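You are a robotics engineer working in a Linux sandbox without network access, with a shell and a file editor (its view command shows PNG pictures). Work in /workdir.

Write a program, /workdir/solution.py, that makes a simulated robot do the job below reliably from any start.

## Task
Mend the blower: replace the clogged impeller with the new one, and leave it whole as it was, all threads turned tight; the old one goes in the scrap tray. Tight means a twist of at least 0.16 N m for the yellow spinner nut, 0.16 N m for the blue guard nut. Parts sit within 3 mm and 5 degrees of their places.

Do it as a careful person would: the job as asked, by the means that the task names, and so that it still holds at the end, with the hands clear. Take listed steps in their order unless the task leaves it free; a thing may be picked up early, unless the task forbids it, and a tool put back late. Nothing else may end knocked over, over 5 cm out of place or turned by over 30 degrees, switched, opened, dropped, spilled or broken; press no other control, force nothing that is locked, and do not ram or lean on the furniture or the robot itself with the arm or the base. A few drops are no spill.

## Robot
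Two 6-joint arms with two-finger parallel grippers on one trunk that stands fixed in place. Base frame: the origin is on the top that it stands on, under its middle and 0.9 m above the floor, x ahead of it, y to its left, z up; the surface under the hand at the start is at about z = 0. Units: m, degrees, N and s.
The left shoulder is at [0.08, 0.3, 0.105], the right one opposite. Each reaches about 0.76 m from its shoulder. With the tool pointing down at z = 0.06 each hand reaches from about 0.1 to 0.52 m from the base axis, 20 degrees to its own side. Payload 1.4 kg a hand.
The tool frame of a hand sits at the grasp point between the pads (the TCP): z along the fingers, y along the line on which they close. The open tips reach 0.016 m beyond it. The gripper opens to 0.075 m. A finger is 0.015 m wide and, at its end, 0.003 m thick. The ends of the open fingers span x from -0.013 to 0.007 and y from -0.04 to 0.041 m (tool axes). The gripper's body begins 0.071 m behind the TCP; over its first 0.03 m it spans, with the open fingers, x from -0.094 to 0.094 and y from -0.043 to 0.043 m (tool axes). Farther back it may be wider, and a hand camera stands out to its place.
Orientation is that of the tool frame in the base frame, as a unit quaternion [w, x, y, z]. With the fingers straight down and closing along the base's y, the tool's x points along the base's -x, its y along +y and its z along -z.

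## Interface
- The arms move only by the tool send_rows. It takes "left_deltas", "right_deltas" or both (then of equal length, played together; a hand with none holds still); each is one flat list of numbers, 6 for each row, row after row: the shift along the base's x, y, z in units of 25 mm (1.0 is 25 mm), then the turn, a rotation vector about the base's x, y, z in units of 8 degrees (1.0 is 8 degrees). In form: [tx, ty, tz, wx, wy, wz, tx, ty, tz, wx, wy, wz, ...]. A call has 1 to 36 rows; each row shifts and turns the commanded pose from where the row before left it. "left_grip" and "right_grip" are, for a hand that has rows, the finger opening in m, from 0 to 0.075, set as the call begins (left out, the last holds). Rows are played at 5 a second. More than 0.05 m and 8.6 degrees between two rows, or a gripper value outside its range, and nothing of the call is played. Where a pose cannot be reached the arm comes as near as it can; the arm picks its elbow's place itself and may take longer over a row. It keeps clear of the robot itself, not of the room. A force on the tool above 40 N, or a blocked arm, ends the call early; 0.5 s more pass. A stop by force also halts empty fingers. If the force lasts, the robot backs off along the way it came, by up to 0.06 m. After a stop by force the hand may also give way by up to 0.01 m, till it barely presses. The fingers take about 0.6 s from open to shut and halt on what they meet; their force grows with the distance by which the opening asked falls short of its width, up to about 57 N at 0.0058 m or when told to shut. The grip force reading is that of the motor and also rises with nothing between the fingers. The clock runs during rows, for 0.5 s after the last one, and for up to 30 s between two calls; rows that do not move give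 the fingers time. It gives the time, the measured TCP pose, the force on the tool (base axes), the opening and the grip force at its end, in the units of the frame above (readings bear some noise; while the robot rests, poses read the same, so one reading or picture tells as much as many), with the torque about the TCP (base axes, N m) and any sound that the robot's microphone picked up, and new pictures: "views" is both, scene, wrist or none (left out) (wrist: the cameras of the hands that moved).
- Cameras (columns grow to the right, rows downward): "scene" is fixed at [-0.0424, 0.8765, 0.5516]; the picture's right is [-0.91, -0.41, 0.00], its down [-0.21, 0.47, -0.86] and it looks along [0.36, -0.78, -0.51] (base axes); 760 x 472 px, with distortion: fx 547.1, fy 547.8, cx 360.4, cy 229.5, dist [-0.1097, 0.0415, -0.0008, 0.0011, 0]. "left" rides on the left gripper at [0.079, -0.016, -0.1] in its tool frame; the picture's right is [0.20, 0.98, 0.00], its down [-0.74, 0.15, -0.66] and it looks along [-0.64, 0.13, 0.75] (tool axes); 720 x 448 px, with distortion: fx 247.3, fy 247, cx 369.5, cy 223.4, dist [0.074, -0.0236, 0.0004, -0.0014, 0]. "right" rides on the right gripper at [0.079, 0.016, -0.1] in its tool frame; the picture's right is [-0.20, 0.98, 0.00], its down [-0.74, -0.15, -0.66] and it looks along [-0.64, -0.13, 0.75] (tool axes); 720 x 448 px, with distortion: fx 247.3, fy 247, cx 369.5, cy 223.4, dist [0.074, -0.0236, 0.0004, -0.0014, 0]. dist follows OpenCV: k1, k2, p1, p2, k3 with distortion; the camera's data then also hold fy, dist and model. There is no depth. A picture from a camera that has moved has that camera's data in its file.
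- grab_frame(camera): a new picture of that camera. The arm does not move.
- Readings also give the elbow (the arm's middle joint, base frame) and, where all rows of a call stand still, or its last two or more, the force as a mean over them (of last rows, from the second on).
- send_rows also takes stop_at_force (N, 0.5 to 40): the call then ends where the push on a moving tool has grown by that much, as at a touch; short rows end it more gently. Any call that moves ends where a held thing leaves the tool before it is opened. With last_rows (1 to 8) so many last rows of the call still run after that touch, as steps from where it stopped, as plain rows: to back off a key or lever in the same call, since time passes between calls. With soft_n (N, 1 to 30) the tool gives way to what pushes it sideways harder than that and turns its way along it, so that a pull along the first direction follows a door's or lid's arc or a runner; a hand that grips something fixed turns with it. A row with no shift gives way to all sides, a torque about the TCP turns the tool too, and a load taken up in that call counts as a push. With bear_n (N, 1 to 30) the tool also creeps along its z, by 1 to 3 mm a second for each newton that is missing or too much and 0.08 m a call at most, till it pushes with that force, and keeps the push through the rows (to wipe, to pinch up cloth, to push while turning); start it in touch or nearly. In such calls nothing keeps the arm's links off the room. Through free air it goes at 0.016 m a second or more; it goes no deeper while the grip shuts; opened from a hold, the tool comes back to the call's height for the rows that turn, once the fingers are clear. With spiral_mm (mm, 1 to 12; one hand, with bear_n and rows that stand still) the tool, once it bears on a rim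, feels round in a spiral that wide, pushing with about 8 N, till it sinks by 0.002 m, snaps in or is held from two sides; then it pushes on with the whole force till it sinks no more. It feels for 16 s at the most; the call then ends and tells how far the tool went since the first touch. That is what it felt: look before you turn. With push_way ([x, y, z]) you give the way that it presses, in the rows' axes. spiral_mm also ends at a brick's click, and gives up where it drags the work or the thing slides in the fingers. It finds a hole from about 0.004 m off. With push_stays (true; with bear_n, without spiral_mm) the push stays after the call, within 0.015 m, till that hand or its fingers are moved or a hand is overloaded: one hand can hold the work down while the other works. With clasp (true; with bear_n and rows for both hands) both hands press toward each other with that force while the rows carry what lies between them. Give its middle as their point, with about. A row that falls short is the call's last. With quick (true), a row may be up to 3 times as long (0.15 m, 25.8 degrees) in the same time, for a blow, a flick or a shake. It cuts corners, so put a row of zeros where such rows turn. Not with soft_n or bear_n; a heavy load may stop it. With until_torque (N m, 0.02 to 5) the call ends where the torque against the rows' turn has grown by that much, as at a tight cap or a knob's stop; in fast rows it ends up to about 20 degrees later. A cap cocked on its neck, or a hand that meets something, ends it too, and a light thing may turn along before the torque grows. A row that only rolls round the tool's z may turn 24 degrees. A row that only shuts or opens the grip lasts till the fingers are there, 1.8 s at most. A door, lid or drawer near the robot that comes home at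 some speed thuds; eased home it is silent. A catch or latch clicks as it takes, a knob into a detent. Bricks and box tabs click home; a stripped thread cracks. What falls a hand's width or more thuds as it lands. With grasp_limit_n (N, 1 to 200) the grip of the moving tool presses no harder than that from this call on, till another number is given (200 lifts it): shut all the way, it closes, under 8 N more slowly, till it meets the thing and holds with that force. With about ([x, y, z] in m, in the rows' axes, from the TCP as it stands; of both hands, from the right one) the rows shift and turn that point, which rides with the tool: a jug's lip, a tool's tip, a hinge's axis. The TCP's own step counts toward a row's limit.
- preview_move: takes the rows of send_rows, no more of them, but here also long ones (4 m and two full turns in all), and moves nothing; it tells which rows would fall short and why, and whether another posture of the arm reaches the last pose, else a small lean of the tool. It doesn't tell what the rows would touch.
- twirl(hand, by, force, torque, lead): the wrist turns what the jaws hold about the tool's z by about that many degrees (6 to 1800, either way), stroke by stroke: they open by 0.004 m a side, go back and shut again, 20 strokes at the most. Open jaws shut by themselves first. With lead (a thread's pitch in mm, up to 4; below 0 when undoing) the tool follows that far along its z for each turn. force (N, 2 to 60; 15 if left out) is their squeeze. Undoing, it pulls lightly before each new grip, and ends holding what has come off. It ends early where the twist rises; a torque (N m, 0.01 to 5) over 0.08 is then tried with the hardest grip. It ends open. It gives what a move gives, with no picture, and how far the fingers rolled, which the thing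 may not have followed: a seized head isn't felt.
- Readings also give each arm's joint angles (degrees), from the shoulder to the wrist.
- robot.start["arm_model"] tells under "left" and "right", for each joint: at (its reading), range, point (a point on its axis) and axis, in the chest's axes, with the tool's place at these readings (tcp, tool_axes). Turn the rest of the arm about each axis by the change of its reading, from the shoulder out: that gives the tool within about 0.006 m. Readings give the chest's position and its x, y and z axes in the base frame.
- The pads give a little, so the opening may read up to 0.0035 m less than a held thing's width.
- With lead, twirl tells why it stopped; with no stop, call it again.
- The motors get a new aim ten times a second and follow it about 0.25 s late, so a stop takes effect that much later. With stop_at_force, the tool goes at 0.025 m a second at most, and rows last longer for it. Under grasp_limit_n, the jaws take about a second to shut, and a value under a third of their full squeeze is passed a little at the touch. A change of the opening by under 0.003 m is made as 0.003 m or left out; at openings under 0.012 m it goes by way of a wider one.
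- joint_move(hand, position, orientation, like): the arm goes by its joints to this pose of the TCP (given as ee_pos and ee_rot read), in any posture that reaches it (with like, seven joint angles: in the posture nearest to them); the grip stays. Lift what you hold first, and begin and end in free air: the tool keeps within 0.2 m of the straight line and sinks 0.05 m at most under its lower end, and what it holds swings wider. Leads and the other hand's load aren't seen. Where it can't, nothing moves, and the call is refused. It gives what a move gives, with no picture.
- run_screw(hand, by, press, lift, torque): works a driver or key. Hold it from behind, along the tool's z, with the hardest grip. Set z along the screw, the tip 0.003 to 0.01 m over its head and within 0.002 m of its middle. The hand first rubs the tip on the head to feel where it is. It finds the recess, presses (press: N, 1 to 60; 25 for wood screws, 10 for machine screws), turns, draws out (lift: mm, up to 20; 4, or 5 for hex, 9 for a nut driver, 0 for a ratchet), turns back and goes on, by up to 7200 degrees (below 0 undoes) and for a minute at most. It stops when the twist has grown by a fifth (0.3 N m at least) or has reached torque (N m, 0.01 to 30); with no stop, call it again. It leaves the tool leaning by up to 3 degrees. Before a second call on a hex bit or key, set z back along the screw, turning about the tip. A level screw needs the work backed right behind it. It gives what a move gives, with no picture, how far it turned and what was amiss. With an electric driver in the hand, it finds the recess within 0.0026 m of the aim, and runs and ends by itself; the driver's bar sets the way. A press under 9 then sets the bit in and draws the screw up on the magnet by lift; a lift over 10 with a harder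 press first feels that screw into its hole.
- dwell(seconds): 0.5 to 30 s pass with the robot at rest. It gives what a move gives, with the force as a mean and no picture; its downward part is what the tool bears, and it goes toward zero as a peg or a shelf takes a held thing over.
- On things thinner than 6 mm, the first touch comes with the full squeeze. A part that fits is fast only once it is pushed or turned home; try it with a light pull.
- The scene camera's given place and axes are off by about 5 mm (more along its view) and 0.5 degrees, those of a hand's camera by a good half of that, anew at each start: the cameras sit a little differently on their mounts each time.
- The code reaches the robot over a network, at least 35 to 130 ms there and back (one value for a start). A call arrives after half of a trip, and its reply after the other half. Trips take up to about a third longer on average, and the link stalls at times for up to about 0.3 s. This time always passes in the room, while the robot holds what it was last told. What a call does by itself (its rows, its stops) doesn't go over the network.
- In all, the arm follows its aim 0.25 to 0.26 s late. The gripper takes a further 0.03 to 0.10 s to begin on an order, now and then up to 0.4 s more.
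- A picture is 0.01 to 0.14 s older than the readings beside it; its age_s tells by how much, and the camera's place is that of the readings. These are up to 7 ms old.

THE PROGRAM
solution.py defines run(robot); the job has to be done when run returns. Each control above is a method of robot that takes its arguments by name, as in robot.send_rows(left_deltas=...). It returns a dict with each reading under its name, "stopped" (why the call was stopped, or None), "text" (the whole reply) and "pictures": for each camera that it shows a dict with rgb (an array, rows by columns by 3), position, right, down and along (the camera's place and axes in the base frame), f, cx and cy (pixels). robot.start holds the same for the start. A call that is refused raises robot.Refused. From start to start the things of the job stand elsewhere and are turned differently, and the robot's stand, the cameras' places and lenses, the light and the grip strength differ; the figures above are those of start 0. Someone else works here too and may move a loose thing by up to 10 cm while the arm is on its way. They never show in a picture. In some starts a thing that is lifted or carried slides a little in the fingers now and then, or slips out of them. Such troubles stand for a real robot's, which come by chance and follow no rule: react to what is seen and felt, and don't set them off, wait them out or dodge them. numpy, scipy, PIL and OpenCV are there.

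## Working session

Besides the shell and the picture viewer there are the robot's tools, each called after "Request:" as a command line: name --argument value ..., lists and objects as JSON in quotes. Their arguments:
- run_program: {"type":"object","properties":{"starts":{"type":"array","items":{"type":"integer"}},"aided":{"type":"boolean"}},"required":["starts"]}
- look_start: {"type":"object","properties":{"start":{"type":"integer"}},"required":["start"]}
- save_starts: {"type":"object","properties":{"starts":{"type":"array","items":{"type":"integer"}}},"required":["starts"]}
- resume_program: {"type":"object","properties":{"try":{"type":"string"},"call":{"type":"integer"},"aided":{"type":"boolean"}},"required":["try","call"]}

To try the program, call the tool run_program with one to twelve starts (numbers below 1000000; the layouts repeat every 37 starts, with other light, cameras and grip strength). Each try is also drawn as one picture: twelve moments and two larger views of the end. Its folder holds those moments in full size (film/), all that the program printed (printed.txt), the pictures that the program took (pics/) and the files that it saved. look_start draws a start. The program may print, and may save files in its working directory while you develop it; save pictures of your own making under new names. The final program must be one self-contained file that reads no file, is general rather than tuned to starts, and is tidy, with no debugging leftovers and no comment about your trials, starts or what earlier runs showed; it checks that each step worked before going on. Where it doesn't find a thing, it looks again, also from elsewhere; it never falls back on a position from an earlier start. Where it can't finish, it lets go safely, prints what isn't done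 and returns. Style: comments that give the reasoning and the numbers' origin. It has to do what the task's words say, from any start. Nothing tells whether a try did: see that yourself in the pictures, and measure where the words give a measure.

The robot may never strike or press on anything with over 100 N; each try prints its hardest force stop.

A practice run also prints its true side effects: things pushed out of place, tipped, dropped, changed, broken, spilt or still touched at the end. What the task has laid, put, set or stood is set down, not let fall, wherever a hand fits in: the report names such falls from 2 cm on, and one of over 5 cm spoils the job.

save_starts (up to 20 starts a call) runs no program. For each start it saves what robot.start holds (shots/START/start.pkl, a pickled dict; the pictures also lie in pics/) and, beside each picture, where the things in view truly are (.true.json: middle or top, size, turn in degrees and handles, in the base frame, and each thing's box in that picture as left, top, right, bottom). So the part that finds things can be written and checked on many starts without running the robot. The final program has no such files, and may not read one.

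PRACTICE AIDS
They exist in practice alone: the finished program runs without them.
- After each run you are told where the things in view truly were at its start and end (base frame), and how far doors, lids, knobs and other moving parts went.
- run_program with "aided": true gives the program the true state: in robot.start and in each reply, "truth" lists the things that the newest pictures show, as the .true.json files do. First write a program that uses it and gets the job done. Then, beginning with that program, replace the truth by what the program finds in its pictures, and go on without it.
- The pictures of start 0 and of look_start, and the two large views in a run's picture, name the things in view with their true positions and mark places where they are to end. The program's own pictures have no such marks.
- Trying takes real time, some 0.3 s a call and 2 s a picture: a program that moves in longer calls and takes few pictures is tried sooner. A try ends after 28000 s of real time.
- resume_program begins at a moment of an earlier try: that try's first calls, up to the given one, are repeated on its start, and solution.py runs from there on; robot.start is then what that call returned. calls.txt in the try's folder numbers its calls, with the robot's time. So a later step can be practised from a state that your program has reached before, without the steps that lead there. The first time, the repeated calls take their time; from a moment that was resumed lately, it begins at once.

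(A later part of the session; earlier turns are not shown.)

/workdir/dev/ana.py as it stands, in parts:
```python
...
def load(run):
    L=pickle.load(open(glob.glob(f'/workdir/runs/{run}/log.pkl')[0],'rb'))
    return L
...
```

Request:
run_program --starts '[539,538,535,540,532,519,522,524,528,545,550,554]' --aided false

```text
start 539: the program ran to its end; ended at 1139 s after 509 calls; force stops 0; side effects: none; picture: runs/040_start539/film.png
truly, at the start (base frame, m): spare hood blower middle [0.327, -0.126, 0.064], turned -55.0 degrees; new impeller middle [0.159, 0.145, 0.026], turned 11.0 degrees; grey inlet guard middle [0.318, -0.132, 0.128], turned -55.0 degrees; yellow spinner nut middle [0.318, -0.132, 0.093], turned -55.0 degrees; blue guard nut middle [0.263, -0.051, 0.129], turned -55.0 degrees; blue guard nut middle [0.374, -0.213, 0.129], turned -55.0 degrees; clogged impeller middle [0.318, -0.132, 0.075], turned -55.0 degrees; scrap tray top [0.343, 0.139, 0.004], turned -110.0 degrees; scrap tray middle [0.343, 0.139, 0.015], turned -110.0 degrees; measuring jug middle [0.6, 0.31, 0.073], turned 110.0 degrees; washing-up liquid middle [0.63, -0.39, 0.113], turned -80.0 degrees; dial middle [0.65, -0.3, 0.048], turned to 0.0 degrees (shut 0.0, open 355.0); kitchen timer middle [0.65, -0.3, 0.017], turned -90.0 degrees; new grease filter middle [0.34, -0.543, 0.004], its own corners [[0.162, -0.283, 0.005], [0.162, -0.805, 0.005], [0.519, -0.805, 0.005], [0.519, -0.282, 0.005]], 100% lying open; saucepan middle [0.585, 0.03, 0.067], turned -90.0 degrees; new carbon filter middle [0.328, -0.555, 0.002], its own corners [[0.149, -0.295, 0.002], [0.15, -0.817, 0.002], [0.507, -0.817, 0.002], [0.508, -0.294, 0.002]], 100%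 lying open
truly, at the end (base frame, m): spare hood blower middle [0.329, -0.125, 0.064], turned -56.0 degrees; new impeller middle [0.321, -0.13, 0.075], turned -35.0 degrees; grey inlet guard middle [0.321, -0.13, 0.128], turned -56.0 degrees; yellow spinner nut middle [0.32, -0.131, 0.093], turned 88.0 degrees; blue guard nut middle [0.266, -0.049, 0.129], turned -36.0 degrees; blue guard nut middle [0.375, -0.212, 0.129], turned -75.0 degrees; clogged impeller middle [0.343, 0.13, 0.03], turned -30.0 degrees; scrap tray top [0.343, 0.139, 0.004], turned -110.0 degrees; new carbon filter middle [0.328, -0.555, 0.002], its own corners [[0.149, -0.295, 0.002], [0.15, -0.817, 0.002], [0.507, -0.817, 0.002], [0.508, -0.294, 0.002]], 100% lying open; new grease filter middle [0.34, -0.543, 0.004], its own corners [[0.162, -0.283, 0.005], [0.162, -0.805, 0.005], [0.519, -0.805, 0.005], [0.519, -0.282, 0.005]], 100% lying open
truly, parts that move: dial turns from 0 (shut) to 355 (open) degrees: 0 at the start, 0 to 0 on the way, 0 at the end
Done: find the blower
Done: find the new impeller and the scrap tray
Done: take off the first guard nut
Setback: the blue nut left the fingers
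Done: take off the second guard nut
Done: take off the guard
Done: take off the spinner nut
Done: put the clogged impeller in the scrap tray
Done: fit the new impeller
Done: screw the spinner nut on tight
Done: fit the guard
Done: screw the first guard nut on tight
Done: screw the second guard nut on tight
Done: take the hands clear

start 538: the program ran to its end; ended at 1099 s after 505 calls; force stops 0; side effects: none; picture: runs/040_start538/film.png
truly, at the start (base frame, m): spare hood blower middle [0.364, -0.121, 0.064], turned -90.0 degrees; new impeller middle [0.16, 0.14, 0.026], turned -152.0 degrees; grey inlet guard middle [0.354, -0.121, 0.128], turned -90.0 degrees; yellow spinner nut middle [0.354, -0.121, 0.093], turned -90.0 degrees; blue guard nut middle [0.354, -0.023, 0.129], turned -90.0 degrees; blue guard nut middle [0.354, -0.219, 0.129], turned -90.0 degrees; clogged impeller middle [0.354, -0.121, 0.075], turned -90.0 degrees; scrap tray top [0.331, 0.194, 0.004], turned -93.0 degrees; scrap tray middle [0.331, 0.194, 0.015], turned -93.0 degrees; measuring jug middle [0.6, 0.31, 0.073], turned 110.0 degrees; washing-up liquid middle [0.63, -0.39, 0.113], turned -80.0 degrees; dial middle [0.65, -0.3, 0.048], turned to 0.0 degrees (shut 0.0, open 355.0); kitchen timer middle [0.65, -0.3, 0.017], turned -90.0 degrees; new grease filter middle [0.34, -0.543, 0.004], its own corners [[0.162, -0.283, 0.005], [0.162, -0.805, 0.005], [0.519, -0.805, 0.005], [0.519, -0.282, 0.005]], 100% lying open; saucepan middle [0.585, 0.03, 0.067], turned -90.0 degrees; new carbon filter middle [0.328, -0.555, 0.002], its own corners [[0.149, -0.295, 0.002], [0.15, -0.817, 0.002], [0.507, -0.817, 0.002], [0.508, -0.294, 0.002]], 100%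 lying open
truly, at the end (base frame, m): spare hood blower middle [0.365, -0.121, 0.064], turned -90.0 degrees; new impeller middle [0.355, -0.121, 0.075], turned 161.0 degrees; grey inlet guard middle [0.355, -0.121, 0.128], turned -90.0 degrees; yellow spinner nut middle [0.354, -0.121, 0.093], turned -6.0 degrees; blue guard nut middle [0.354, -0.023, 0.129], turned -15.0 degrees; blue guard nut middle [0.354, -0.219, 0.129], turned 61.0 degrees; clogged impeller middle [0.335, 0.19, 0.03], turned -42.0 degrees; scrap tray top [0.331, 0.194, 0.004], turned -93.0 degrees; new carbon filter middle [0.328, -0.555, 0.002], its own corners [[0.149, -0.295, 0.002], [0.15, -0.817, 0.002], [0.507, -0.817, 0.002], [0.508, -0.294, 0.002]], 100% lying open; new grease filter middle [0.34, -0.543, 0.004], its own corners [[0.162, -0.283, 0.005], [0.162, -0.805, 0.005], [0.519, -0.805, 0.005], [0.519, -0.282, 0.005]], 100% lying open
truly, parts that move: dial turns from 0 (shut) to 355 (open) degrees: 0 at the start, 0 to 0 on the way, 0 at the end
Done: find the blower
Done: find the new impeller and the scrap tray
Done: take off the first guard nut
Done: take off the second guard nut
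Done: take off the guard
Done: take off the spinner nut
Done: put the clogged impeller in the scrap tray
Done: fit the new impeller
Done: screw the spinner nut on tight
Done: fit the guard
Done: screw the first guard nut on tight
Done: screw the second guard nut on tight
Done: take the hands clear

start 535: the program ran to its end; ended at 1149 s after 546 calls; force stops 0; side effects: none; picture: runs/040_start535/film.png
truly, at the start (base frame, m): spare hood blower middle [0.261, -0.095, 0.064], turned -119.0 degrees; new impeller middle [0.131, 0.147, 0.026], turned -43.0 degrees; grey inlet guard middle [0.252, -0.09, 0.128], turned -119.0 degrees; yellow spinner nut middle [0.252, -0.09, 0.093], turned -119.0 degrees; blue guard nut middle [0.3, -0.004, 0.129], turned -119.0 degrees; blue guard nut middle [0.204, -0.175, 0.129], turned -119.0 degrees; clogged impeller middle [0.252, -0.09, 0.075], turned -119.0 degrees; scrap tray top [0.342, 0.191, 0.004], turned -90.0 degrees; scrap tray middle [0.342, 0.191, 0.015], turned -90.0 degrees; measuring jug middle [0.6, 0.31, 0.073], turned 110.0 degrees; washing-up liquid middle [0.63, -0.39, 0.113], turned -80.0 degrees; dial middle [0.65, -0.3, 0.048], turned to 0.0 degrees (shut 0.0, open 355.0); kitchen timer middle [0.65, -0.3, 0.017], turned -90.0 degrees; new grease filter middle [0.34, -0.543, 0.004], its own corners [[0.162, -0.283, 0.005], [0.162, -0.805, 0.005], [0.519, -0.805, 0.005], [0.519, -0.282, 0.005]], 100% lying open; saucepan middle [0.585, 0.03, 0.067], turned -90.0 degrees; new carbon filter middle [0.328, -0.555, 0.002], its own corners [[0.149, -0.295, 0.002], [0.15, -0.817, 0.002], [0.507, -0.817, 0.002], [0.508, -0.294, 0.002]], 100% lying open
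truly, at the end (base frame, m): spare hood blower middle [0.263, -0.094, 0.064], turned -120.0 degrees; new impeller middle [0.255, -0.089, 0.075], turned -106.0 degrees; grey inlet guard middle [0.254, -0.088, 0.128], turned -121.0 degrees; yellow spinner nut middle [0.254, -0.089, 0.093], turned 100.0 degrees; blue guard nut middle [0.303, -0.004, 0.129], turned -118.0 degrees; blue guard nut middle [0.205, -0.173, 0.129], turned -29.0 degrees; clogged impeller middle [0.347, 0.193, 0.03], turned -20.0 degrees; scrap tray top [0.342, 0.191, 0.004], turned -90.0 degrees; new carbon filter middle [0.328, -0.555, 0.002], its own corners [[0.149, -0.295, 0.002], [0.15, -0.817, 0.002], [0.507, -0.817, 0.002], [0.508, -0.294, 0.002]], 100% lying open; new grease filter middle [0.34, -0.543, 0.004], its own corners [[0.162, -0.283, 0.005], [0.162, -0.805, 0.005], [0.519, -0.805, 0.005], [0.519, -0.282, 0.005]], 100% lying open
truly, parts that move: dial turns from 0 (shut) to 355 (open) degrees: 0 at the start, 0 to 0 on the way, 0 at the end
Done: find the blower
Done: find the new impeller and the scrap tray
Done: take off the first guard nut
Done: take off the second guard nut
Done: take off the guard
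Done: take off the spinner nut
Done: put the clogged impeller in the scrap tray
Done: fit the new impeller
Done: screw the spinner nut on tight
Done: fit the guard
Done: screw the first guard nut on tight
Done: screw the second guard nut on tight
Done: take the hands clear

start 540: the program ran to its end; ended at 1090 s after 502 calls; force stops 0; side effects: none; picture: runs/040_start540/film.png
truly, at the start (base frame, m): spare hood blower middle [0.331, -0.166, 0.064], turned -84.0 degrees; new impeller middle [0.174, 0.056, 0.026], turned -18.0 degrees; grey inlet guard middle [0.321, -0.167, 0.128], turned -84.0 degrees; yellow spinner nut middle [0.321, -0.167, 0.093], turned -84.0 degrees; blue guard nut middle [0.311, -0.069, 0.129], turned -84.0 degrees; blue guard nut middle [0.331, -0.264, 0.129], turned -84.0 degrees; clogged impeller middle [0.321, -0.167, 0.075], turned -84.0 degrees; scrap tray top [0.368, 0.107, 0.004], turned -110.0 degrees; measuring jug middle [0.6, 0.26, 0.073], turned 110.0 degrees; scrap tray middle [0.368, 0.107, 0.015], turned -110.0 degrees; dial middle [0.65, -0.35, 0.048], turned to 0.0 degrees (shut 0.0, open 355.0); washing-up liquid middle [0.63, -0.44, 0.113], turned -80.0 degrees; kitchen timer middle [0.65, -0.35, 0.017], turned -90.0 degrees; new grease filter middle [0.34, -0.593, 0.004], its own corners [[0.162, -0.333, 0.005], [0.162, -0.855, 0.005], [0.519, -0.855, 0.005], [0.519, -0.332, 0.005]], 100% lying open; saucepan middle [0.585, -0.02, 0.067], turned -90.0 degrees; new carbon filter middle [0.328, -0.605, 0.002], its own corners [[0.149, -0.345, 0.002], [0.15, -0.867, 0.002], [0.507, -0.867, 0.002], [0.508, -0.344, 0.002]], 100% lying open
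truly, at the end (base frame, m): spare hood blower middle [0.333, -0.165, 0.064], turned -85.0 degrees; new impeller middle [0.323, -0.166, 0.075], turned -63.0 degrees; grey inlet guard middle [0.323, -0.167, 0.128], turned -85.0 degrees; yellow spinner nut middle [0.323, -0.166, 0.093], turned -103.0 degrees; blue guard nut middle [0.314, -0.068, 0.129], turned -105.0 degrees; blue guard nut middle [0.331, -0.264, 0.129], turned -60.0 degrees; clogged impeller middle [0.367, 0.106, 0.03], turned -59.0 degrees; scrap tray top [0.368, 0.107, 0.004], turned -110.0 degrees; new carbon filter middle [0.328, -0.605, 0.002], its own corners [[0.149, -0.345, 0.002], [0.15, -0.867, 0.002], [0.507, -0.867, 0.002], [0.508, -0.344, 0.002]], 100% lying open; new grease filter middle [0.34, -0.593, 0.004], its own corners [[0.161, -0.333, 0.005], [0.162, -0.855, 0.005], [0.519, -0.855, 0.005], [0.519, -0.332, 0.005]], 100% lying open; teaspoon middle [0.0, -0.18, 0.007], turned -86.0 degrees
truly, parts that move: dial turns from 0 (shut) to 355 (open) degrees: 0 at the start, 0 to 0 on the way, 0 at the end; top drawer unit drawer slides from 0 (shut) to 475 (open) mm: 0 at the start, 0 to 0 on the way, 0 at the end
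Done: find the blower
Done: find the new impeller and the scrap tray
Done: take off the first guard nut
Done: take off the second guard nut
Done: take off the guard
Done: take off the spinner nut
Done: put the clogged impeller in the scrap tray
Done: fit the new impeller
Done: screw the spinner nut on tight
Done: fit the guard
Done: screw the first guard nut on tight
Done: screw the second guard nut on tight
Done: take the hands clear

start 532: the program ran to its end; ended at 1064 s after 512 calls; force stops 0; side effects: none; picture: runs/040_start532/film.png
truly, at the start (base frame, m): spare hood blower middle [0.23, 0.127, 0.064], turned -23.0 degrees; new impeller middle [0.183, 0.444, 0.026], turned 165.0 degrees; grey inlet guard middle [0.226, 0.117, 0.128], turned -23.0 degrees; yellow spinner nut middle [0.226, 0.117, 0.093], turned -23.0 degrees; blue guard nut middle [0.135, 0.155, 0.129], turned -23.0 degrees; blue guard nut middle [0.316, 0.08, 0.129], turned -23.0 degrees; clogged impeller middle [0.226, 0.117, 0.075], turned -23.0 degrees; scrap tray top [0.397, 0.457, 0.004], turned -22.0 degrees; new grease filter middle [0.39, -0.293, 0.004], its own corners [[0.212, -0.033, 0.005], [0.212, -0.555, 0.005], [0.569, -0.555, 0.005], [0.569, -0.032, 0.005]], 100% lying open; new carbon filter middle [0.378, -0.305, 0.002], its own corners [[0.199, -0.045, 0.002], [0.2, -0.567, 0.002], [0.557, -0.567, 0.002], [0.558, -0.044, 0.002]], 100% lying open; scrap tray middle [0.397, 0.457, 0.015], turned -22.0 degrees; saucepan middle [0.635, 0.28, 0.067], turned -90.0 degrees; scrubbing brush middle [0.665, -0.26, 0.042], turned -95.0 degrees; sponge middle [0.655, -0.393, 0.016]; washing-up liquid middle [0.68, -0.14, 0.113], turned -80.0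 degrees; measuring jug middle [0.65, 0.56, 0.073], turned 110.0 degrees
truly, at the end (base frame, m): spare hood blower middle [0.228, 0.129, 0.064], turned -23.0 degrees; new impeller middle [0.224, 0.12, 0.075], turned 6.0 degrees; grey inlet guard middle [0.225, 0.12, 0.128], turned -23.0 degrees; blue guard nut middle [0.134, 0.157, 0.129], turned -82.0 degrees; blue guard nut middle [0.315, 0.081, 0.129], turned -29.0 degrees; clogged impeller middle [0.396, 0.458, 0.03], turned 70.0 degrees; scrap tray top [0.397, 0.457, 0.004], turned -22.0 degrees; top drawer unit drawer middle [0.157, -0.477, -0.122], slid to 0.0 (shut 0.0, open 0.475); scrap tray middle [0.397, 0.457, 0.015], turned -22.0 degrees; new carbon filter middle [0.378, -0.305, 0.002], its own corners [[0.199, -0.045, 0.002], [0.2, -0.567, 0.002], [0.557, -0.567, 0.002], [0.558, -0.044, 0.002]], 100% lying open; new grease filter middle [0.39, -0.293, 0.004], its own corners [[0.212, -0.033, 0.005], [0.212, -0.555, 0.005], [0.569, -0.555, 0.005], [0.569, -0.032, 0.005]], 100% lying open
truly, parts that move: top drawer unit drawer slides from 0 (shut) to 475 (open) mm: 0 at the start, 0 to 0 on the way, 0 at the end; dial turns from 0 (shut) to 355 (open) degrees: 0 at the start, 0 to 0 on the way, 0 at the end; left pan cupboard door turns from 0 (shut) to 94 (open) degrees: 0 at the start, 0 to 0 on the way, 0 at the end
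Done: find the blower
Done: find the new impeller and the scrap tray
Done: take off the first guard nut
Done: take off the second guard nut
Done: take off the guard
Done: take off the spinner nut
Done: put the clogged impeller in the scrap tray
Done: fit the new impeller
Done: screw the spinner nut on tight
Done: fit the guard
Done: screw the first guard nut on tight
Done: screw the second guard nut on tight
Done: take the hands clear

start 519: the program ran to its end; ended at 1094 s after 521 calls; force stops 0; side effects: none; picture: runs/040_start519/film.png
truly, at the start (base frame, m): spare hood blower middle [0.253, 0.128, 0.064], turned -64.0 degrees; new impeller middle [0.215, 0.409, 0.026], turned -31.0 degrees; grey inlet guard middle [0.243, 0.124, 0.128], turned -64.0 degrees; yellow spinner nut middle [0.243, 0.124, 0.093], turned -64.0 degrees; blue guard nut middle [0.2, 0.212, 0.129], turned -64.0 degrees; clogged impeller middle [0.243, 0.124, 0.075], turned -64.0 degrees; scrap tray top [0.447, 0.447, 0.004], turned -88.0 degrees; new grease filter middle [0.39, -0.293, 0.004], its own corners [[0.212, -0.033, 0.005], [0.212, -0.555, 0.005], [0.569, -0.555, 0.005], [0.569, -0.032, 0.005]], 100% lying open; new carbon filter middle [0.378, -0.305, 0.002], its own corners [[0.199, -0.045, 0.002], [0.2, -0.567, 0.002], [0.557, -0.567, 0.002], [0.558, -0.044, 0.002]], 100% lying open; scrap tray middle [0.447, 0.447, 0.015], turned -88.0 degrees; saucepan middle [0.635, 0.28, 0.067], turned -90.0 degrees; scrubbing brush middle [0.665, -0.26, 0.042], turned -95.0 degrees; sponge middle [0.655, -0.393, 0.016]; washing-up liquid middle [0.68, -0.14, 0.113], turned -80.0 degrees; measuring jug middle [0.65, 0.56, 0.073], turned 110.0 degrees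; dial middle [0.7, -0.05, 0.048], turned to 0.0 degrees (shut 0.0, open 355.0)
truly, at the end (base frame, m): spare hood blower middle [0.253, 0.13, 0.064], turned -64.0 degrees; new impeller middle [0.244, 0.126, 0.075], turned -135.0 degrees; grey inlet guard middle [0.243, 0.126, 0.128], turned -65.0 degrees; yellow spinner nut middle [0.243, 0.126, 0.093], turned 127.0 degrees; blue guard nut middle [0.201, 0.214, 0.129], turned -31.0 degrees; blue guard nut middle [0.286, 0.037, 0.129], turned 68.0 degrees; clogged impeller middle [0.445, 0.447, 0.03], turned -19.0 degrees; scrap tray top [0.448, 0.447, 0.004], turned -88.0 degrees; scrap tray middle [0.448, 0.447, 0.015], turned -88.0 degrees; new carbon filter middle [0.378, -0.305, 0.002], its own corners [[0.199, -0.045, 0.002], [0.2, -0.567, 0.002], [0.557, -0.567, 0.002], [0.558, -0.044, 0.002]], 100% lying open; new grease filter middle [0.39, -0.293, 0.004], its own corners [[0.212, -0.033, 0.005], [0.212, -0.555, 0.005], [0.569, -0.555, 0.005], [0.569, -0.032, 0.005]], 100% lying open
truly, parts that move: dial turns from 0 (shut) to 355 (open) degrees: 0 at the start, 0 to 0 on the way, 0 at the end
Done: find the blower
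Done: find the new impeller and the scrap tray
Done: take off the first guard nut
Done: take off the second guard nut
Done: take off the guard
Done: take off the spinner nut
Done: put the clogged impeller in the scrap tray
Done: fit the new impeller
Done: screw the spinner nut on tight
Done: fit the guard
Done: screw the first guard nut on tight
Done: screw the second guard nut on tight
Done: take the hands clear

start 522: the program ran to its end; ended at 1115 s after 536 calls; force stops 0; side effects: none; picture: runs/040_start522/film.png
truly, at the start (base frame, m): spare hood blower middle [0.273, -0.119, 0.064], turned -87.0 degrees; new impeller middle [0.172, 0.172, 0.026], turned -178.0 degrees; grey inlet guard middle [0.262, -0.119, 0.128], turned -87.0 degrees; yellow spinner nut middle [0.262, -0.119, 0.093], turned -87.0 degrees; blue guard nut middle [0.258, -0.022, 0.129], turned -87.0 degrees; blue guard nut middle [0.267, -0.217, 0.129], turned -87.0 degrees; clogged impeller middle [0.262, -0.119, 0.075], turned -87.0 degrees; scrap tray top [0.389, 0.187, 0.004], turned -86.0 degrees; scrap tray middle [0.389, 0.187, 0.015], turned -86.0 degrees; measuring jug middle [0.6, 0.31, 0.073], turned 110.0 degrees; washing-up liquid middle [0.63, -0.39, 0.113], turned -80.0 degrees; dial middle [0.65, -0.3, 0.048], turned to 0.0 degrees (shut 0.0, open 355.0); kitchen timer middle [0.65, -0.3, 0.017], turned -90.0 degrees; new grease filter middle [0.34, -0.543, 0.004], its own corners [[0.162, -0.283, 0.005], [0.162, -0.805, 0.005], [0.519, -0.805, 0.005], [0.519, -0.282, 0.005]], 100% lying open; saucepan middle [0.585, 0.03, 0.067], turned -90.0 degrees; new carbon filter middle [0.328, -0.555, 0.002], its own corners [[0.149, -0.295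, 0.002], [0.15, -0.817, 0.002], [0.507, -0.817, 0.002], [0.508, -0.294, 0.002]], 100% lying open
truly, at the end (base frame, m): spare hood blower middle [0.272, -0.119, 0.064], turned -89.0 degrees; new impeller middle [0.262, -0.119, 0.075], turned 152.0 degrees; grey inlet guard middle [0.262, -0.119, 0.128], turned -89.0 degrees; yellow spinner nut middle [0.262, -0.119, 0.093], turned -141.0 degrees; blue guard nut middle [0.26, -0.021, 0.129], turned 155.0 degrees; blue guard nut middle [0.264, -0.217, 0.129], turned 123.0 degrees; clogged impeller middle [0.389, 0.188, 0.03], turned -35.0 degrees; scrap tray top [0.389, 0.187, 0.004], turned -86.0 degrees; new carbon filter middle [0.328, -0.555, 0.002], its own corners [[0.149, -0.295, 0.002], [0.15, -0.817, 0.002], [0.507, -0.817, 0.002], [0.508, -0.294, 0.002]], 100% lying open; new grease filter middle [0.34, -0.543, 0.004], its own corners [[0.162, -0.283, 0.005], [0.162, -0.805, 0.005], [0.519, -0.805, 0.005], [0.519, -0.282, 0.005]], 100% lying open
truly, parts that move: dial turns from 0 (shut) to 355 (open) degrees: 0 at the start, 0 to 0 on the way, 0 at the end
Done: find the blower
Done: find the new impeller and the scrap tray
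Done: take off the first guard nut
Done: take off the second guard nut
Done: take off the guard
Done: take off the spinner nut
Done: put the clogged impeller in the scrap tray
Setback: the new impeller left the fingers
Done: fit the new impeller
Done: screw the spinner nut on tight
Done: fit the guard
Done: screw the first guard nut on tight
Done: screw the second guard nut on tight
Done: take the hands clear

start 524: the program ran to its end; ended at 1084 s after 523 calls; force stops 0; side effects: none; picture: runs/040_start524/film.png
truly, at the start (base frame, m): spare hood blower middle [0.295, -0.117, 0.064], turned -83.0 degrees; new impeller middle [0.152, 0.16, 0.026], turned -113.0 degrees; grey inlet guard middle [0.285, -0.118, 0.128], turned -83.0 degrees; yellow spinner nut middle [0.285, -0.118, 0.093], turned -83.0 degrees; blue guard nut middle [0.273, -0.021, 0.129], turned -83.0 degrees; blue guard nut middle [0.297, -0.215, 0.129], turned -83.0 degrees; clogged impeller middle [0.285, -0.118, 0.075], turned -83.0 degrees; scrap tray top [0.354, 0.126, 0.004], turned -98.0 degrees; measuring jug middle [0.6, 0.31, 0.073], turned 110.0 degrees; scrap tray middle [0.354, 0.126, 0.015], turned -98.0 degrees; washing-up liquid middle [0.63, -0.39, 0.113], turned -80.0 degrees; dial middle [0.65, -0.3, 0.048], turned to 0.0 degrees (shut 0.0, open 355.0); kitchen timer middle [0.65, -0.3, 0.017], turned -90.0 degrees; new grease filter middle [0.34, -0.543, 0.004], its own corners [[0.162, -0.283, 0.005], [0.162, -0.805, 0.005], [0.519, -0.805, 0.005], [0.519, -0.282, 0.005]], 100% lying open; saucepan middle [0.585, 0.03, 0.067], turned -90.0 degrees; new carbon filter middle [0.328, -0.555, 0.002], its own corners [[0.149, -0.295, 0.002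], [0.15, -0.817, 0.002], [0.507, -0.817, 0.002], [0.508, -0.294, 0.002]], 100% lying open
truly, at the end (base frame, m): spare hood blower middle [0.294, -0.119, 0.064], turned -83.0 degrees; new impeller middle [0.284, -0.12, 0.075], turned -153.0 degrees; grey inlet guard middle [0.284, -0.12, 0.128], turned -83.0 degrees; yellow spinner nut middle [0.284, -0.12, 0.093], turned 5.0 degrees; blue guard nut middle [0.272, -0.023, 0.129], turned -110.0 degrees; blue guard nut middle [0.297, -0.217, 0.129], turned 81.0 degrees; clogged impeller middle [0.354, 0.132, 0.03], turned -65.0 degrees; scrap tray top [0.354, 0.127, 0.004], turned -98.0 degrees; new carbon filter middle [0.328, -0.555, 0.002], its own corners [[0.149, -0.295, 0.002], [0.15, -0.817, 0.002], [0.507, -0.817, 0.002], [0.508, -0.294, 0.002]], 100% lying open; new grease filter middle [0.34, -0.543, 0.004], its own corners [[0.162, -0.283, 0.005], [0.162, -0.805, 0.005], [0.519, -0.805, 0.005], [0.519, -0.282, 0.005]], 100% lying open
truly, parts that move: dial turns from 0 (shut) to 355 (open) degrees: 0 at the start, 0 to 0 on the way, 0 at the end
Done: find the blower
Done: find the new impeller and the scrap tray
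Done: take off the first guard nut
Done: take off the second guard nut
Done: take off the guard
Done: take off the spinner nut
Done: put the clogged impeller in the scrap tray
Done: fit the new impeller
Done: screw the spinner nut on tight
Done: fit the guard
Done: screw the first guard nut on tight
Done: screw the second guard nut on tight
Done: take the hands clear

start 528: the program ran to its end; ended at 1077 s after 490 calls; force stops 0; side effects: none; picture: runs/040_start528/film.png
truly, at the start (base frame, m): spare hood blower middle [0.348, -0.121, 0.064], turned -78.0 degrees; new impeller middle [0.187, 0.105, 0.026], turned 83.0 degrees; grey inlet guard middle [0.337, -0.123, 0.128], turned -78.0 degrees; yellow spinner nut middle [0.337, -0.123, 0.093], turned -78.0 degrees; blue guard nut middle [0.317, -0.027, 0.129], turned -78.0 degrees; blue guard nut middle [0.358, -0.219, 0.129], turned -78.0 degrees; clogged impeller middle [0.337, -0.123, 0.075], turned -78.0 degrees; scrap tray top [0.366, 0.123, 0.004], turned -89.0 degrees; measuring jug middle [0.6, 0.31, 0.073], turned 110.0 degrees; scrap tray middle [0.366, 0.123, 0.015], turned -89.0 degrees; washing-up liquid middle [0.63, -0.39, 0.113], turned -80.0 degrees; dial middle [0.65, -0.3, 0.048], turned to 0.0 degrees (shut 0.0, open 355.0); kitchen timer middle [0.65, -0.3, 0.017], turned -90.0 degrees; new grease filter middle [0.34, -0.543, 0.004], its own corners [[0.162, -0.283, 0.005], [0.162, -0.805, 0.005], [0.519, -0.805, 0.005], [0.519, -0.282, 0.005]], 100% lying open; saucepan middle [0.585, 0.03, 0.067], turned -90.0 degrees; new carbon filter middle [0.328, -0.555, 0.002], its own corners [[0.149, -0.295, 0.002], [0.15, -0.817, 0.002], [0.507, -0.817, 0.002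], [0.508, -0.294, 0.002]], 100% lying open
truly, at the end (base frame, m): spare hood blower middle [0.348, -0.122, 0.064], turned -78.0 degrees; new impeller middle [0.337, -0.124, 0.075], turned 43.0 degrees; grey inlet guard middle [0.337, -0.124, 0.128], turned -79.0 degrees; yellow spinner nut middle [0.337, -0.124, 0.093], turned 37.0 degrees; blue guard nut middle [0.318, -0.028, 0.129], turned -88.0 degrees; blue guard nut middle [0.357, -0.22, 0.129], turned 12.0 degrees; clogged impeller middle [0.367, 0.124, 0.03], turned -57.0 degrees; scrap tray top [0.366, 0.123, 0.004], turned -89.0 degrees; new carbon filter middle [0.328, -0.555, 0.002], its own corners [[0.149, -0.295, 0.002], [0.15, -0.817, 0.002], [0.507, -0.817, 0.002], [0.508, -0.294, 0.002]], 100% lying open; new grease filter middle [0.34, -0.543, 0.004], its own corners [[0.162, -0.283, 0.005], [0.162, -0.805, 0.005], [0.519, -0.805, 0.005], [0.519, -0.282, 0.005]], 100% lying open
truly, parts that move: dial turns from 0 (shut) to 355 (open) degrees: 0 at the start, 0 to 0 on the way, 0 at the end
Done: find the blower
Done: find the new impeller and the scrap tray
Done: take off the first guard nut
Done: take off the second guard nut
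Done: take off the guard
Done: take off the spinner nut
Done: put the clogged impeller in the scrap tray
Done: fit the new impeller
Done: screw the spinner nut on tight
Done: fit the guard
Done: screw the first guard nut on tight
Done: screw the second guard nut on tight
Done: take the hands clear

start 545: the program ran to its end; ended at 2060 s after 724 calls; force stops 0; side effects: none; picture: runs/040_start545/film.png
truly, at the start (base frame, m): spare hood blower middle [0.394, 0.119, 0.064], turned -116.0 degrees; new impeller middle [0.204, 0.46, 0.026], turned 45.0 degrees; grey inlet guard middle [0.384, 0.124, 0.128], turned -116.0 degrees; yellow spinner nut middle [0.384, 0.124, 0.093], turned -116.0 degrees; blue guard nut middle [0.427, 0.212, 0.129], turned -116.0 degrees; blue guard nut middle [0.341, 0.036, 0.129], turned -116.0 degrees; clogged impeller middle [0.384, 0.124, 0.075], turned -116.0 degrees; scrap tray top [0.387, 0.482, 0.004], turned -100.0 degrees; new grease filter middle [0.39, -0.293, 0.004], its own corners [[0.212, -0.033, 0.005], [0.212, -0.555, 0.005], [0.569, -0.555, 0.005], [0.569, -0.032, 0.005]], 100% lying open; new carbon filter middle [0.378, -0.305, 0.002], its own corners [[0.199, -0.045, 0.002], [0.2, -0.567, 0.002], [0.557, -0.567, 0.002], [0.558, -0.044, 0.002]], 100% lying open; scrap tray middle [0.387, 0.482, 0.015], turned -100.0 degrees; saucepan middle [0.635, 0.28, 0.067], turned -90.0 degrees; scrubbing brush middle [0.665, -0.26, 0.042], turned -95.0 degrees; sponge middle [0.655, -0.393, 0.016]; washing-up liquid middle [0.68, -0.14, 0.113], turned -80.0 degrees; measuring jug middle [0.65, 0.56, 0.073], turned 110.0 degrees
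truly, at the end (base frame, m): spare hood blower middle [0.393, 0.12, 0.064], turned -116.0 degrees; new impeller middle [0.383, 0.124, 0.075], turned -32.0 degrees; grey inlet guard middle [0.383, 0.125, 0.128], turned -116.0 degrees; blue guard nut middle [0.426, 0.212, 0.129], turned 170.0 degrees; clogged impeller middle [0.386, 0.483, 0.03], turned -58.0 degrees; scrap tray top [0.387, 0.482, 0.004], turned -100.0 degrees; scrap tray middle [0.387, 0.482, 0.015], turned -100.0 degrees; new carbon filter middle [0.378, -0.305, 0.002], its own corners [[0.199, -0.045, 0.002], [0.2, -0.567, 0.002], [0.557, -0.567, 0.002], [0.558, -0.044, 0.002]], 100% lying open; new grease filter middle [0.39, -0.293, 0.004], its own corners [[0.212, -0.033, 0.005], [0.212, -0.555, 0.005], [0.569, -0.555, 0.005], [0.569, -0.032, 0.005]], 100% lying open
truly, parts that move: dial turns from 0 (shut) to 355 (open) degrees: 0 at the start, 0 to 0 on the way, 0 at the end; top drawer unit drawer slides from 0 (shut) to 475 (open) mm: 0 at the start, 0 to 0 on the way, 0 at the end
Done: find the blower
Done: find the new impeller and the scrap tray
Done: take off the first guard nut
Done: take off the second guard nut
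Done: take off the guard
Done: take off the spinner nut
Done: put the clogged impeller in the scrap tray
Done: fit the new impeller
Done: screw the spinner nut on tight
Done: fit the guard
Done: screw the first guard nut on tight
Setback: the blue nut left the fingers
Setback: the blue nut is nowhere to be seen
Setback: the blue nut is nowhere to be seen
Setback: the blue nut is nowhere to be seen
Setback: the blue nut is nowhere to be seen
Setback: the blue nut is nowhere to be seen
Setback: the blue nut is nowhere to be seen
Not done: screw the second guard nut on tight; take the hands clear

start 550: the program ran to its end; ended at 1040 s after 503 calls; force stops 0; side effects: none; picture: runs/040_start550/film.png
truly, at the start (base frame, m): spare hood blower middle [0.303, 0.103, 0.064], turned -80.0 degrees; new impeller middle [0.209, 0.397, 0.026], turned 155.0 degrees; grey inlet guard middle [0.293, 0.101, 0.128], turned -80.0 degrees; blue guard nut middle [0.276, 0.198, 0.129], turned -80.0 degrees; blue guard nut middle [0.311, 0.005, 0.129], turned -80.0 degrees; clogged impeller middle [0.293, 0.101, 0.075], turned -80.0 degrees; scrap tray top [0.41, 0.467, 0.004], turned -99.0 degrees; new grease filter middle [0.39, -0.293, 0.004], its own corners [[0.212, -0.033, 0.005], [0.212, -0.555, 0.005], [0.569, -0.555, 0.005], [0.569, -0.032, 0.005]], 100% lying open; new carbon filter middle [0.378, -0.305, 0.002], its own corners [[0.199, -0.045, 0.002], [0.2, -0.567, 0.002], [0.557, -0.567, 0.002], [0.558, -0.044, 0.002]], 100% lying open; scrap tray middle [0.41, 0.467, 0.015], turned -99.0 degrees; saucepan middle [0.635, 0.28, 0.067], turned -90.0 degrees; scrubbing brush middle [0.665, -0.26, 0.042], turned -95.0 degrees; sponge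 middle [0.655, -0.393, 0.016]; washing-up liquid middle [0.68, -0.14, 0.113], turned -80.0 degrees; measuring jug middle [0.65, 0.56, 0.073], turned 110.0 degrees; dial middle [0.7, -0.05, 0.048], turned to 0.0 degrees (shut 0.0, open 355.0)
truly, at the end (base frame, m): spare hood blower middle [0.303, 0.104, 0.064], turned -81.0 degrees; new impeller middle [0.293, 0.102, 0.075], turned 41.0 degrees; grey inlet guard middle [0.293, 0.102, 0.128], turned -81.0 degrees; yellow spinner nut middle [0.293, 0.102, 0.093], turned 56.0 degrees; blue guard nut middle [0.277, 0.199, 0.129], turned -87.0 degrees; blue guard nut middle [0.309, 0.005, 0.129], turned -120.0 degrees; clogged impeller middle [0.408, 0.467, 0.03], turned -14.0 degrees; scrap tray top [0.41, 0.467, 0.004], turned -99.0 degrees; scrap tray middle [0.41, 0.467, 0.015], turned -99.0 degrees; new carbon filter middle [0.378, -0.305, 0.002], its own corners [[0.199, -0.045, 0.002], [0.2, -0.567, 0.002], [0.557, -0.567, 0.002], [0.558, -0.044, 0.002]], 100% lying open; new grease filter middle [0.39, -0.293, 0.004], its own corners [[0.212, -0.033, 0.005], [0.212, -0.555, 0.005], [0.569, -0.555, 0.005], [0.569, -0.032, 0.005]], 100% lying open
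truly, parts that move: dial turns from 0 (shut) to 355 (open) degrees: 0 at the start, 0 to 0 on the way, 0 at the end
Done: find the blower
Done: find the new impeller and the scrap tray
Done: take off the first guard nut
Done: take off the second guard nut
Done: take off the guard
Done: take off the spinner nut
Done: put the clogged impeller in the scrap tray
Done: fit the new impeller
Done: screw the spinner nut on tight
Done: fit the guard
Done: screw the first guard nut on tight
Done: screw the second guard nut on tight
Done: take the hands clear

start 554: the program ran to its end; ended at 1130 s after 550 calls; force stops 0; side effects: none; picture: runs/040_start554/film.png
truly, at the start (base frame, m): spare hood blower middle [0.288, -0.121, 0.064], turned -144.0 degrees; new impeller middle [0.177, 0.164, 0.026], turned 78.0 degrees; grey inlet guard middle [0.282, -0.112, 0.128], turned -144.0 degrees; yellow spinner nut middle [0.282, -0.112, 0.093], turned -144.0 degrees; blue guard nut middle [0.362, -0.055, 0.129], turned -144.0 degrees; blue guard nut middle [0.202, -0.169, 0.129], turned -144.0 degrees; clogged impeller middle [0.282, -0.112, 0.075], turned -144.0 degrees; scrap tray top [0.379, 0.152, 0.004], turned -106.0 degrees; scrap tray middle [0.379, 0.152, 0.015], turned -106.0 degrees; measuring jug middle [0.6, 0.26, 0.073], turned 110.0 degrees; dial middle [0.65, -0.35, 0.048], turned to 0.0 degrees (shut 0.0, open 355.0); washing-up liquid middle [0.63, -0.44, 0.113], turned -80.0 degrees; kitchen timer middle [0.65, -0.35, 0.017], turned -90.0 degrees; new grease filter middle [0.34, -0.593, 0.004], its own corners [[0.162, -0.333, 0.005], [0.162, -0.855, 0.005], [0.519, -0.855, 0.005], [0.519, -0.332, 0.005]], 100% lying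 open; saucepan middle [0.585, -0.02, 0.067], turned -90.0 degrees; new carbon filter middle [0.328, -0.605, 0.002], its own corners [[0.149, -0.345, 0.002], [0.15, -0.867, 0.002], [0.507, -0.867, 0.002], [0.508, -0.344, 0.002]], 100% lying open
truly, at the end (base frame, m): spare hood blower middle [0.288, -0.12, 0.064], turned -145.0 degrees; new impeller middle [0.283, -0.112, 0.075], turned -17.0 degrees; grey inlet guard middle [0.283, -0.112, 0.128], turned -145.0 degrees; yellow spinner nut middle [0.282, -0.112, 0.093], turned 77.0 degrees; blue guard nut middle [0.362, -0.055, 0.129], turned -173.0 degrees; blue guard nut middle [0.202, -0.168, 0.129], turned 123.0 degrees; clogged impeller middle [0.377, 0.147, 0.03], turned -69.0 degrees; scrap tray top [0.379, 0.152, 0.004], turned -106.0 degrees; new carbon filter middle [0.332, -0.607, 0.002], its own corners [[0.152, -0.348, 0.002], [0.155, -0.87, 0.002], [0.512, -0.869, 0.002], [0.511, -0.346, 0.002]], 100% lying open; new grease filter middle [0.344, -0.595, 0.004], its own corners [[0.165, -0.336, 0.005], [0.168, -0.858, 0.005], [0.524, -0.857, 0.005], [0.522, -0.334, 0.005]], 100% lying open; teaspoon middle [0.0, -0.18, 0.007], turned -86.0 degrees
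truly, parts that move: dial turns from 0 (shut) to 355 (open) degrees: 0 at the start, 0 to 0 on the way, 0 at the end
Done: find the blower
Done: find the new impeller and the scrap tray
Done: take off the first guard nut
Done: take off the second guard nut
Setback: the guard did not come to rest where it should
Done: take off the guard
Done: take off the spinner nut
Done: put the clogged impeller in the scrap tray
Done: fit the new impeller
Done: screw the spinner nut on tight
Done: fit the guard
Done: screw the first guard nut on tight
Done: screw the second guard nut on tight
Done: take the hands clear
```

```bash
cd /workdir; grep -n -i "left the\|thud\|leaves" runs/040_start545/calls.txt | head; sed -n 425,470p runs/040_start545/calls.txt | cut -c1-170; ls runs/040_start545/pics | grep png | sed -n '135,185p' | tr '\n' ' '; ls runs/040_start532/pics | grep png | tail -3
```

```text
425 796.0 s send_rows
426 797.0 s send_rows
427 798.0 s send_rows
428 798.8 s send_rows
429 801.4 s send_rows
430 802.3 s send_rows
431 803.1 s send_rows
432 806.9 s send_rows
433 809.6 s send_rows
434 810.4 s send_rows
435 811.3 s send_rows
436 813.9 s send_rows
437 816.5 s send_rows
438 817.4 s send_rows
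439 818.1 s send_rows
440 821.9 s send_rows
441 824.5 s send_rows
442 825.4 s send_rows
443 826.1 s send_rows
444 829.5 s send_rows
445 832.1 s send_rows
446 834.8 s send_rows
447 837.5 s send_rows
448 841.0 s send_rows
449 843.5 s send_rows
450 847.0 s send_rows
451 849.6 s send_rows
452 853.6 s send_rows
453 856.2 s send_rows
454 860.0 s send_rows
455 862.6 s send_rows
456 865.5 s send_rows
457 868.1 s send_rows
458 869.0 s send_rows
459 872.5 s send_rows
460 875.0 s send_rows
461 882.7 s send_rows
462 885.3 s send_rows
463 893.8 s send_rows
464 896.4 s send_rows
465 904.5 s send_rows
466 907.0 s send_rows
467 914.6 s send_rows
468 915.5 s send_rows
469 916.5 s send_rows
470 919.1 s send_rows
414_left.png 415_left.png 421_left.png 425_left.png 428_left.png 430_left.png 443_left.png 447_left.png 449_left.png 451_left.png 456_left.png 461_left.png 464_left.png 468_left.png 475_left.png 477_left.png 478_left.png 479_left.png 481_left.png 486_left.png 490_left.png 494_left.png 498_left.png 500_left.png 502_left.png 504_left.png 507_left.png 509_left.png 511_left.png 514_left.png 516_left.png 518_left.png 521_left.png 525_left.png 542_left.png 544_left.png 546_left.png 550_left.png 554_left.png 555_left.png 556_left.png 557_left.png 558_left.png 559_left.png 560_left.png 561_left.png 562_left.png 564_left.png 565_left.png 566_left.png 568_left.png 546_left.png
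550_left.png
568_left.png
```

View /workdir/runs/040_start545/film.png

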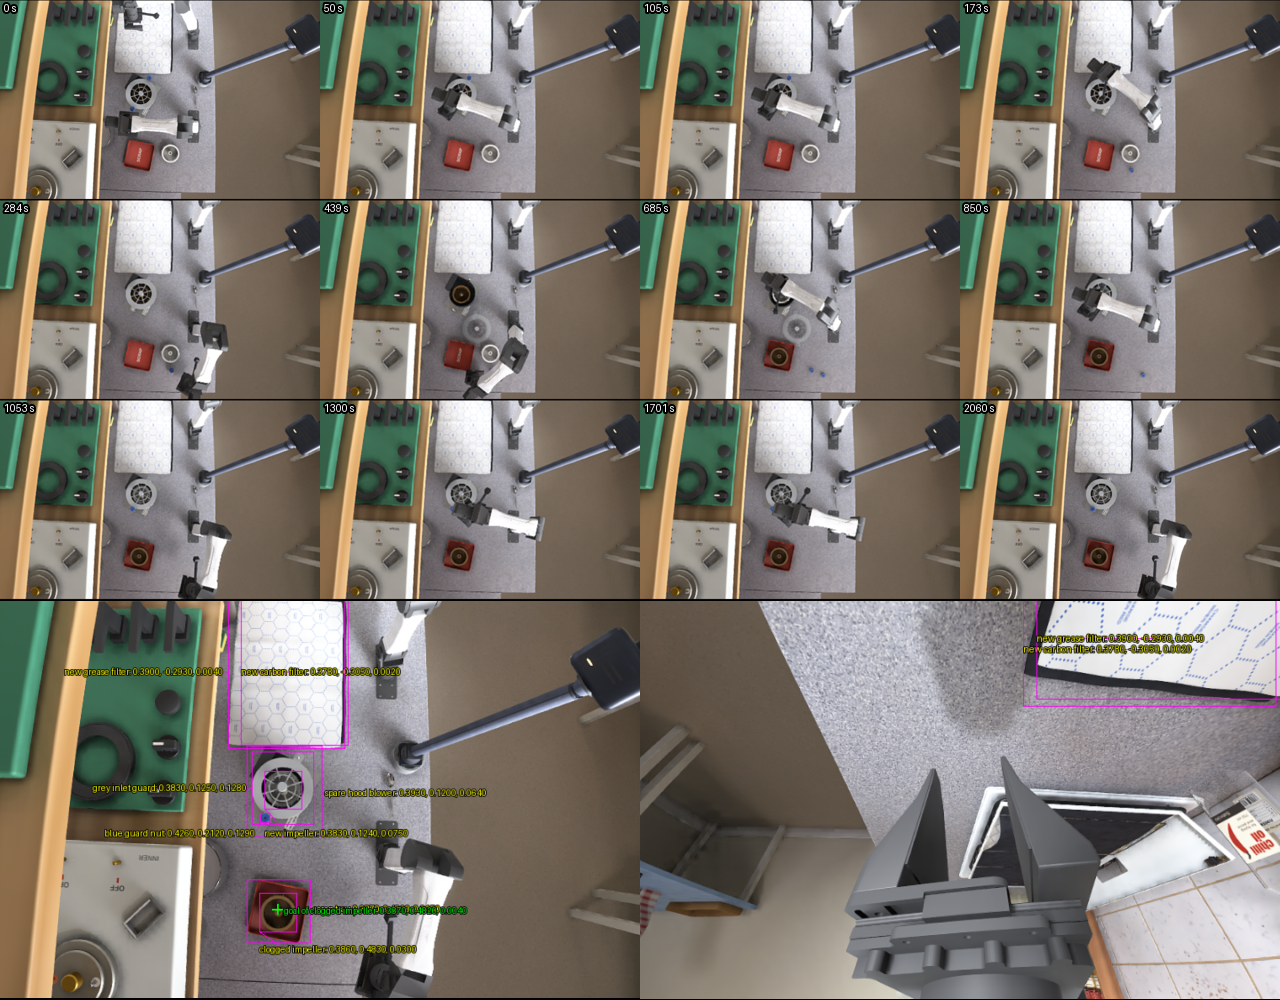

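```bash
cd /workdir; sed -n 540,560p runs/040_start545/calls.txt | tr '\n' ';'; python3 - <<'E'
import cv2,numpy as np,json
r='runs/040_start545/pics/'
ims=[]
for n in (544,546,550,554,555,556,557,558,559,560,561,562):
    im=cv2.imread(r+f'{n}_left.png'); j=json.load(open(r+f'{n}_left.json'))
    cv2.putText(im,f"{n} {np.round(j.get('position',[0]),2)}",(5,25),0,.8,(0,255,255),2); ims.append(cv2.resize(im,None,fx=.75,fy=.75))
cv2.imwrite('dev/m.jpg',np.vstack([np.hstack(ims[i:i+3]) for i in range(0,12,3)]))
E
ls runs/040_start532/pics | grep png | tail -30 | tr '\n' ' '; ls runs/040_start532/film runs/040_start545/film
```

```text
540 1167.3 s send_rows;541 1169.6 s send_rows;542 1176.6 s send_rows;543 1184.2 s send_rows;544 1187.2 s send_rows;545 1193.8 s send_rows;546 1199.2 s send_rows;547 1205.5 s send_rows;548 1213.4 s send_rows;549 1214.4 s send_rows;550 1222.3 s send_rows;551 1224.1 s send_rows;552 1229.1 s send_rows;553 1233.1 s send_rows;554 1240.1 s send_rows;555 1244.5 s send_rows;556 1248.3 s send_rows;557 1255.1 s send_rows;558 1258.6 s send_rows;559 1262.4 s send_rows;560 1269.2 s send_rows;461_left.png 463_left.png 465_left.png 472_left.png 484_left.png 486_left.png 489_left.png 492_left.png 493_left.png 499_left.png 503_left.png 506_left.png 509_left.png 517_left.png 519_left.png 520_left.png 522_left.png 524_left.png 526_left.png 529_left.png 531_left.png 533_left.png 535_left.png 537_left.png 539_left.png 541_left.png 543_left.png 546_left.png 550_left.png 568_left.png runs/040_start532/film:
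00_0s.png
01_43s.png
02_78s.png
03_112s.png
04_162s.png
05_227s.png
06_362s.png
07_503s.png
08_662s.png
09_780s.png
10_917s.png
11_1064s.png

runs/040_start545/film:
00_0s.png
01_50s.png
02_105s.png
03_173s.png
04_284s.png
05_439s.png
06_685s.png
07_850s.png
08_1053s.png
09_1300s.png
10_1701s.png
11_2060s.png
```

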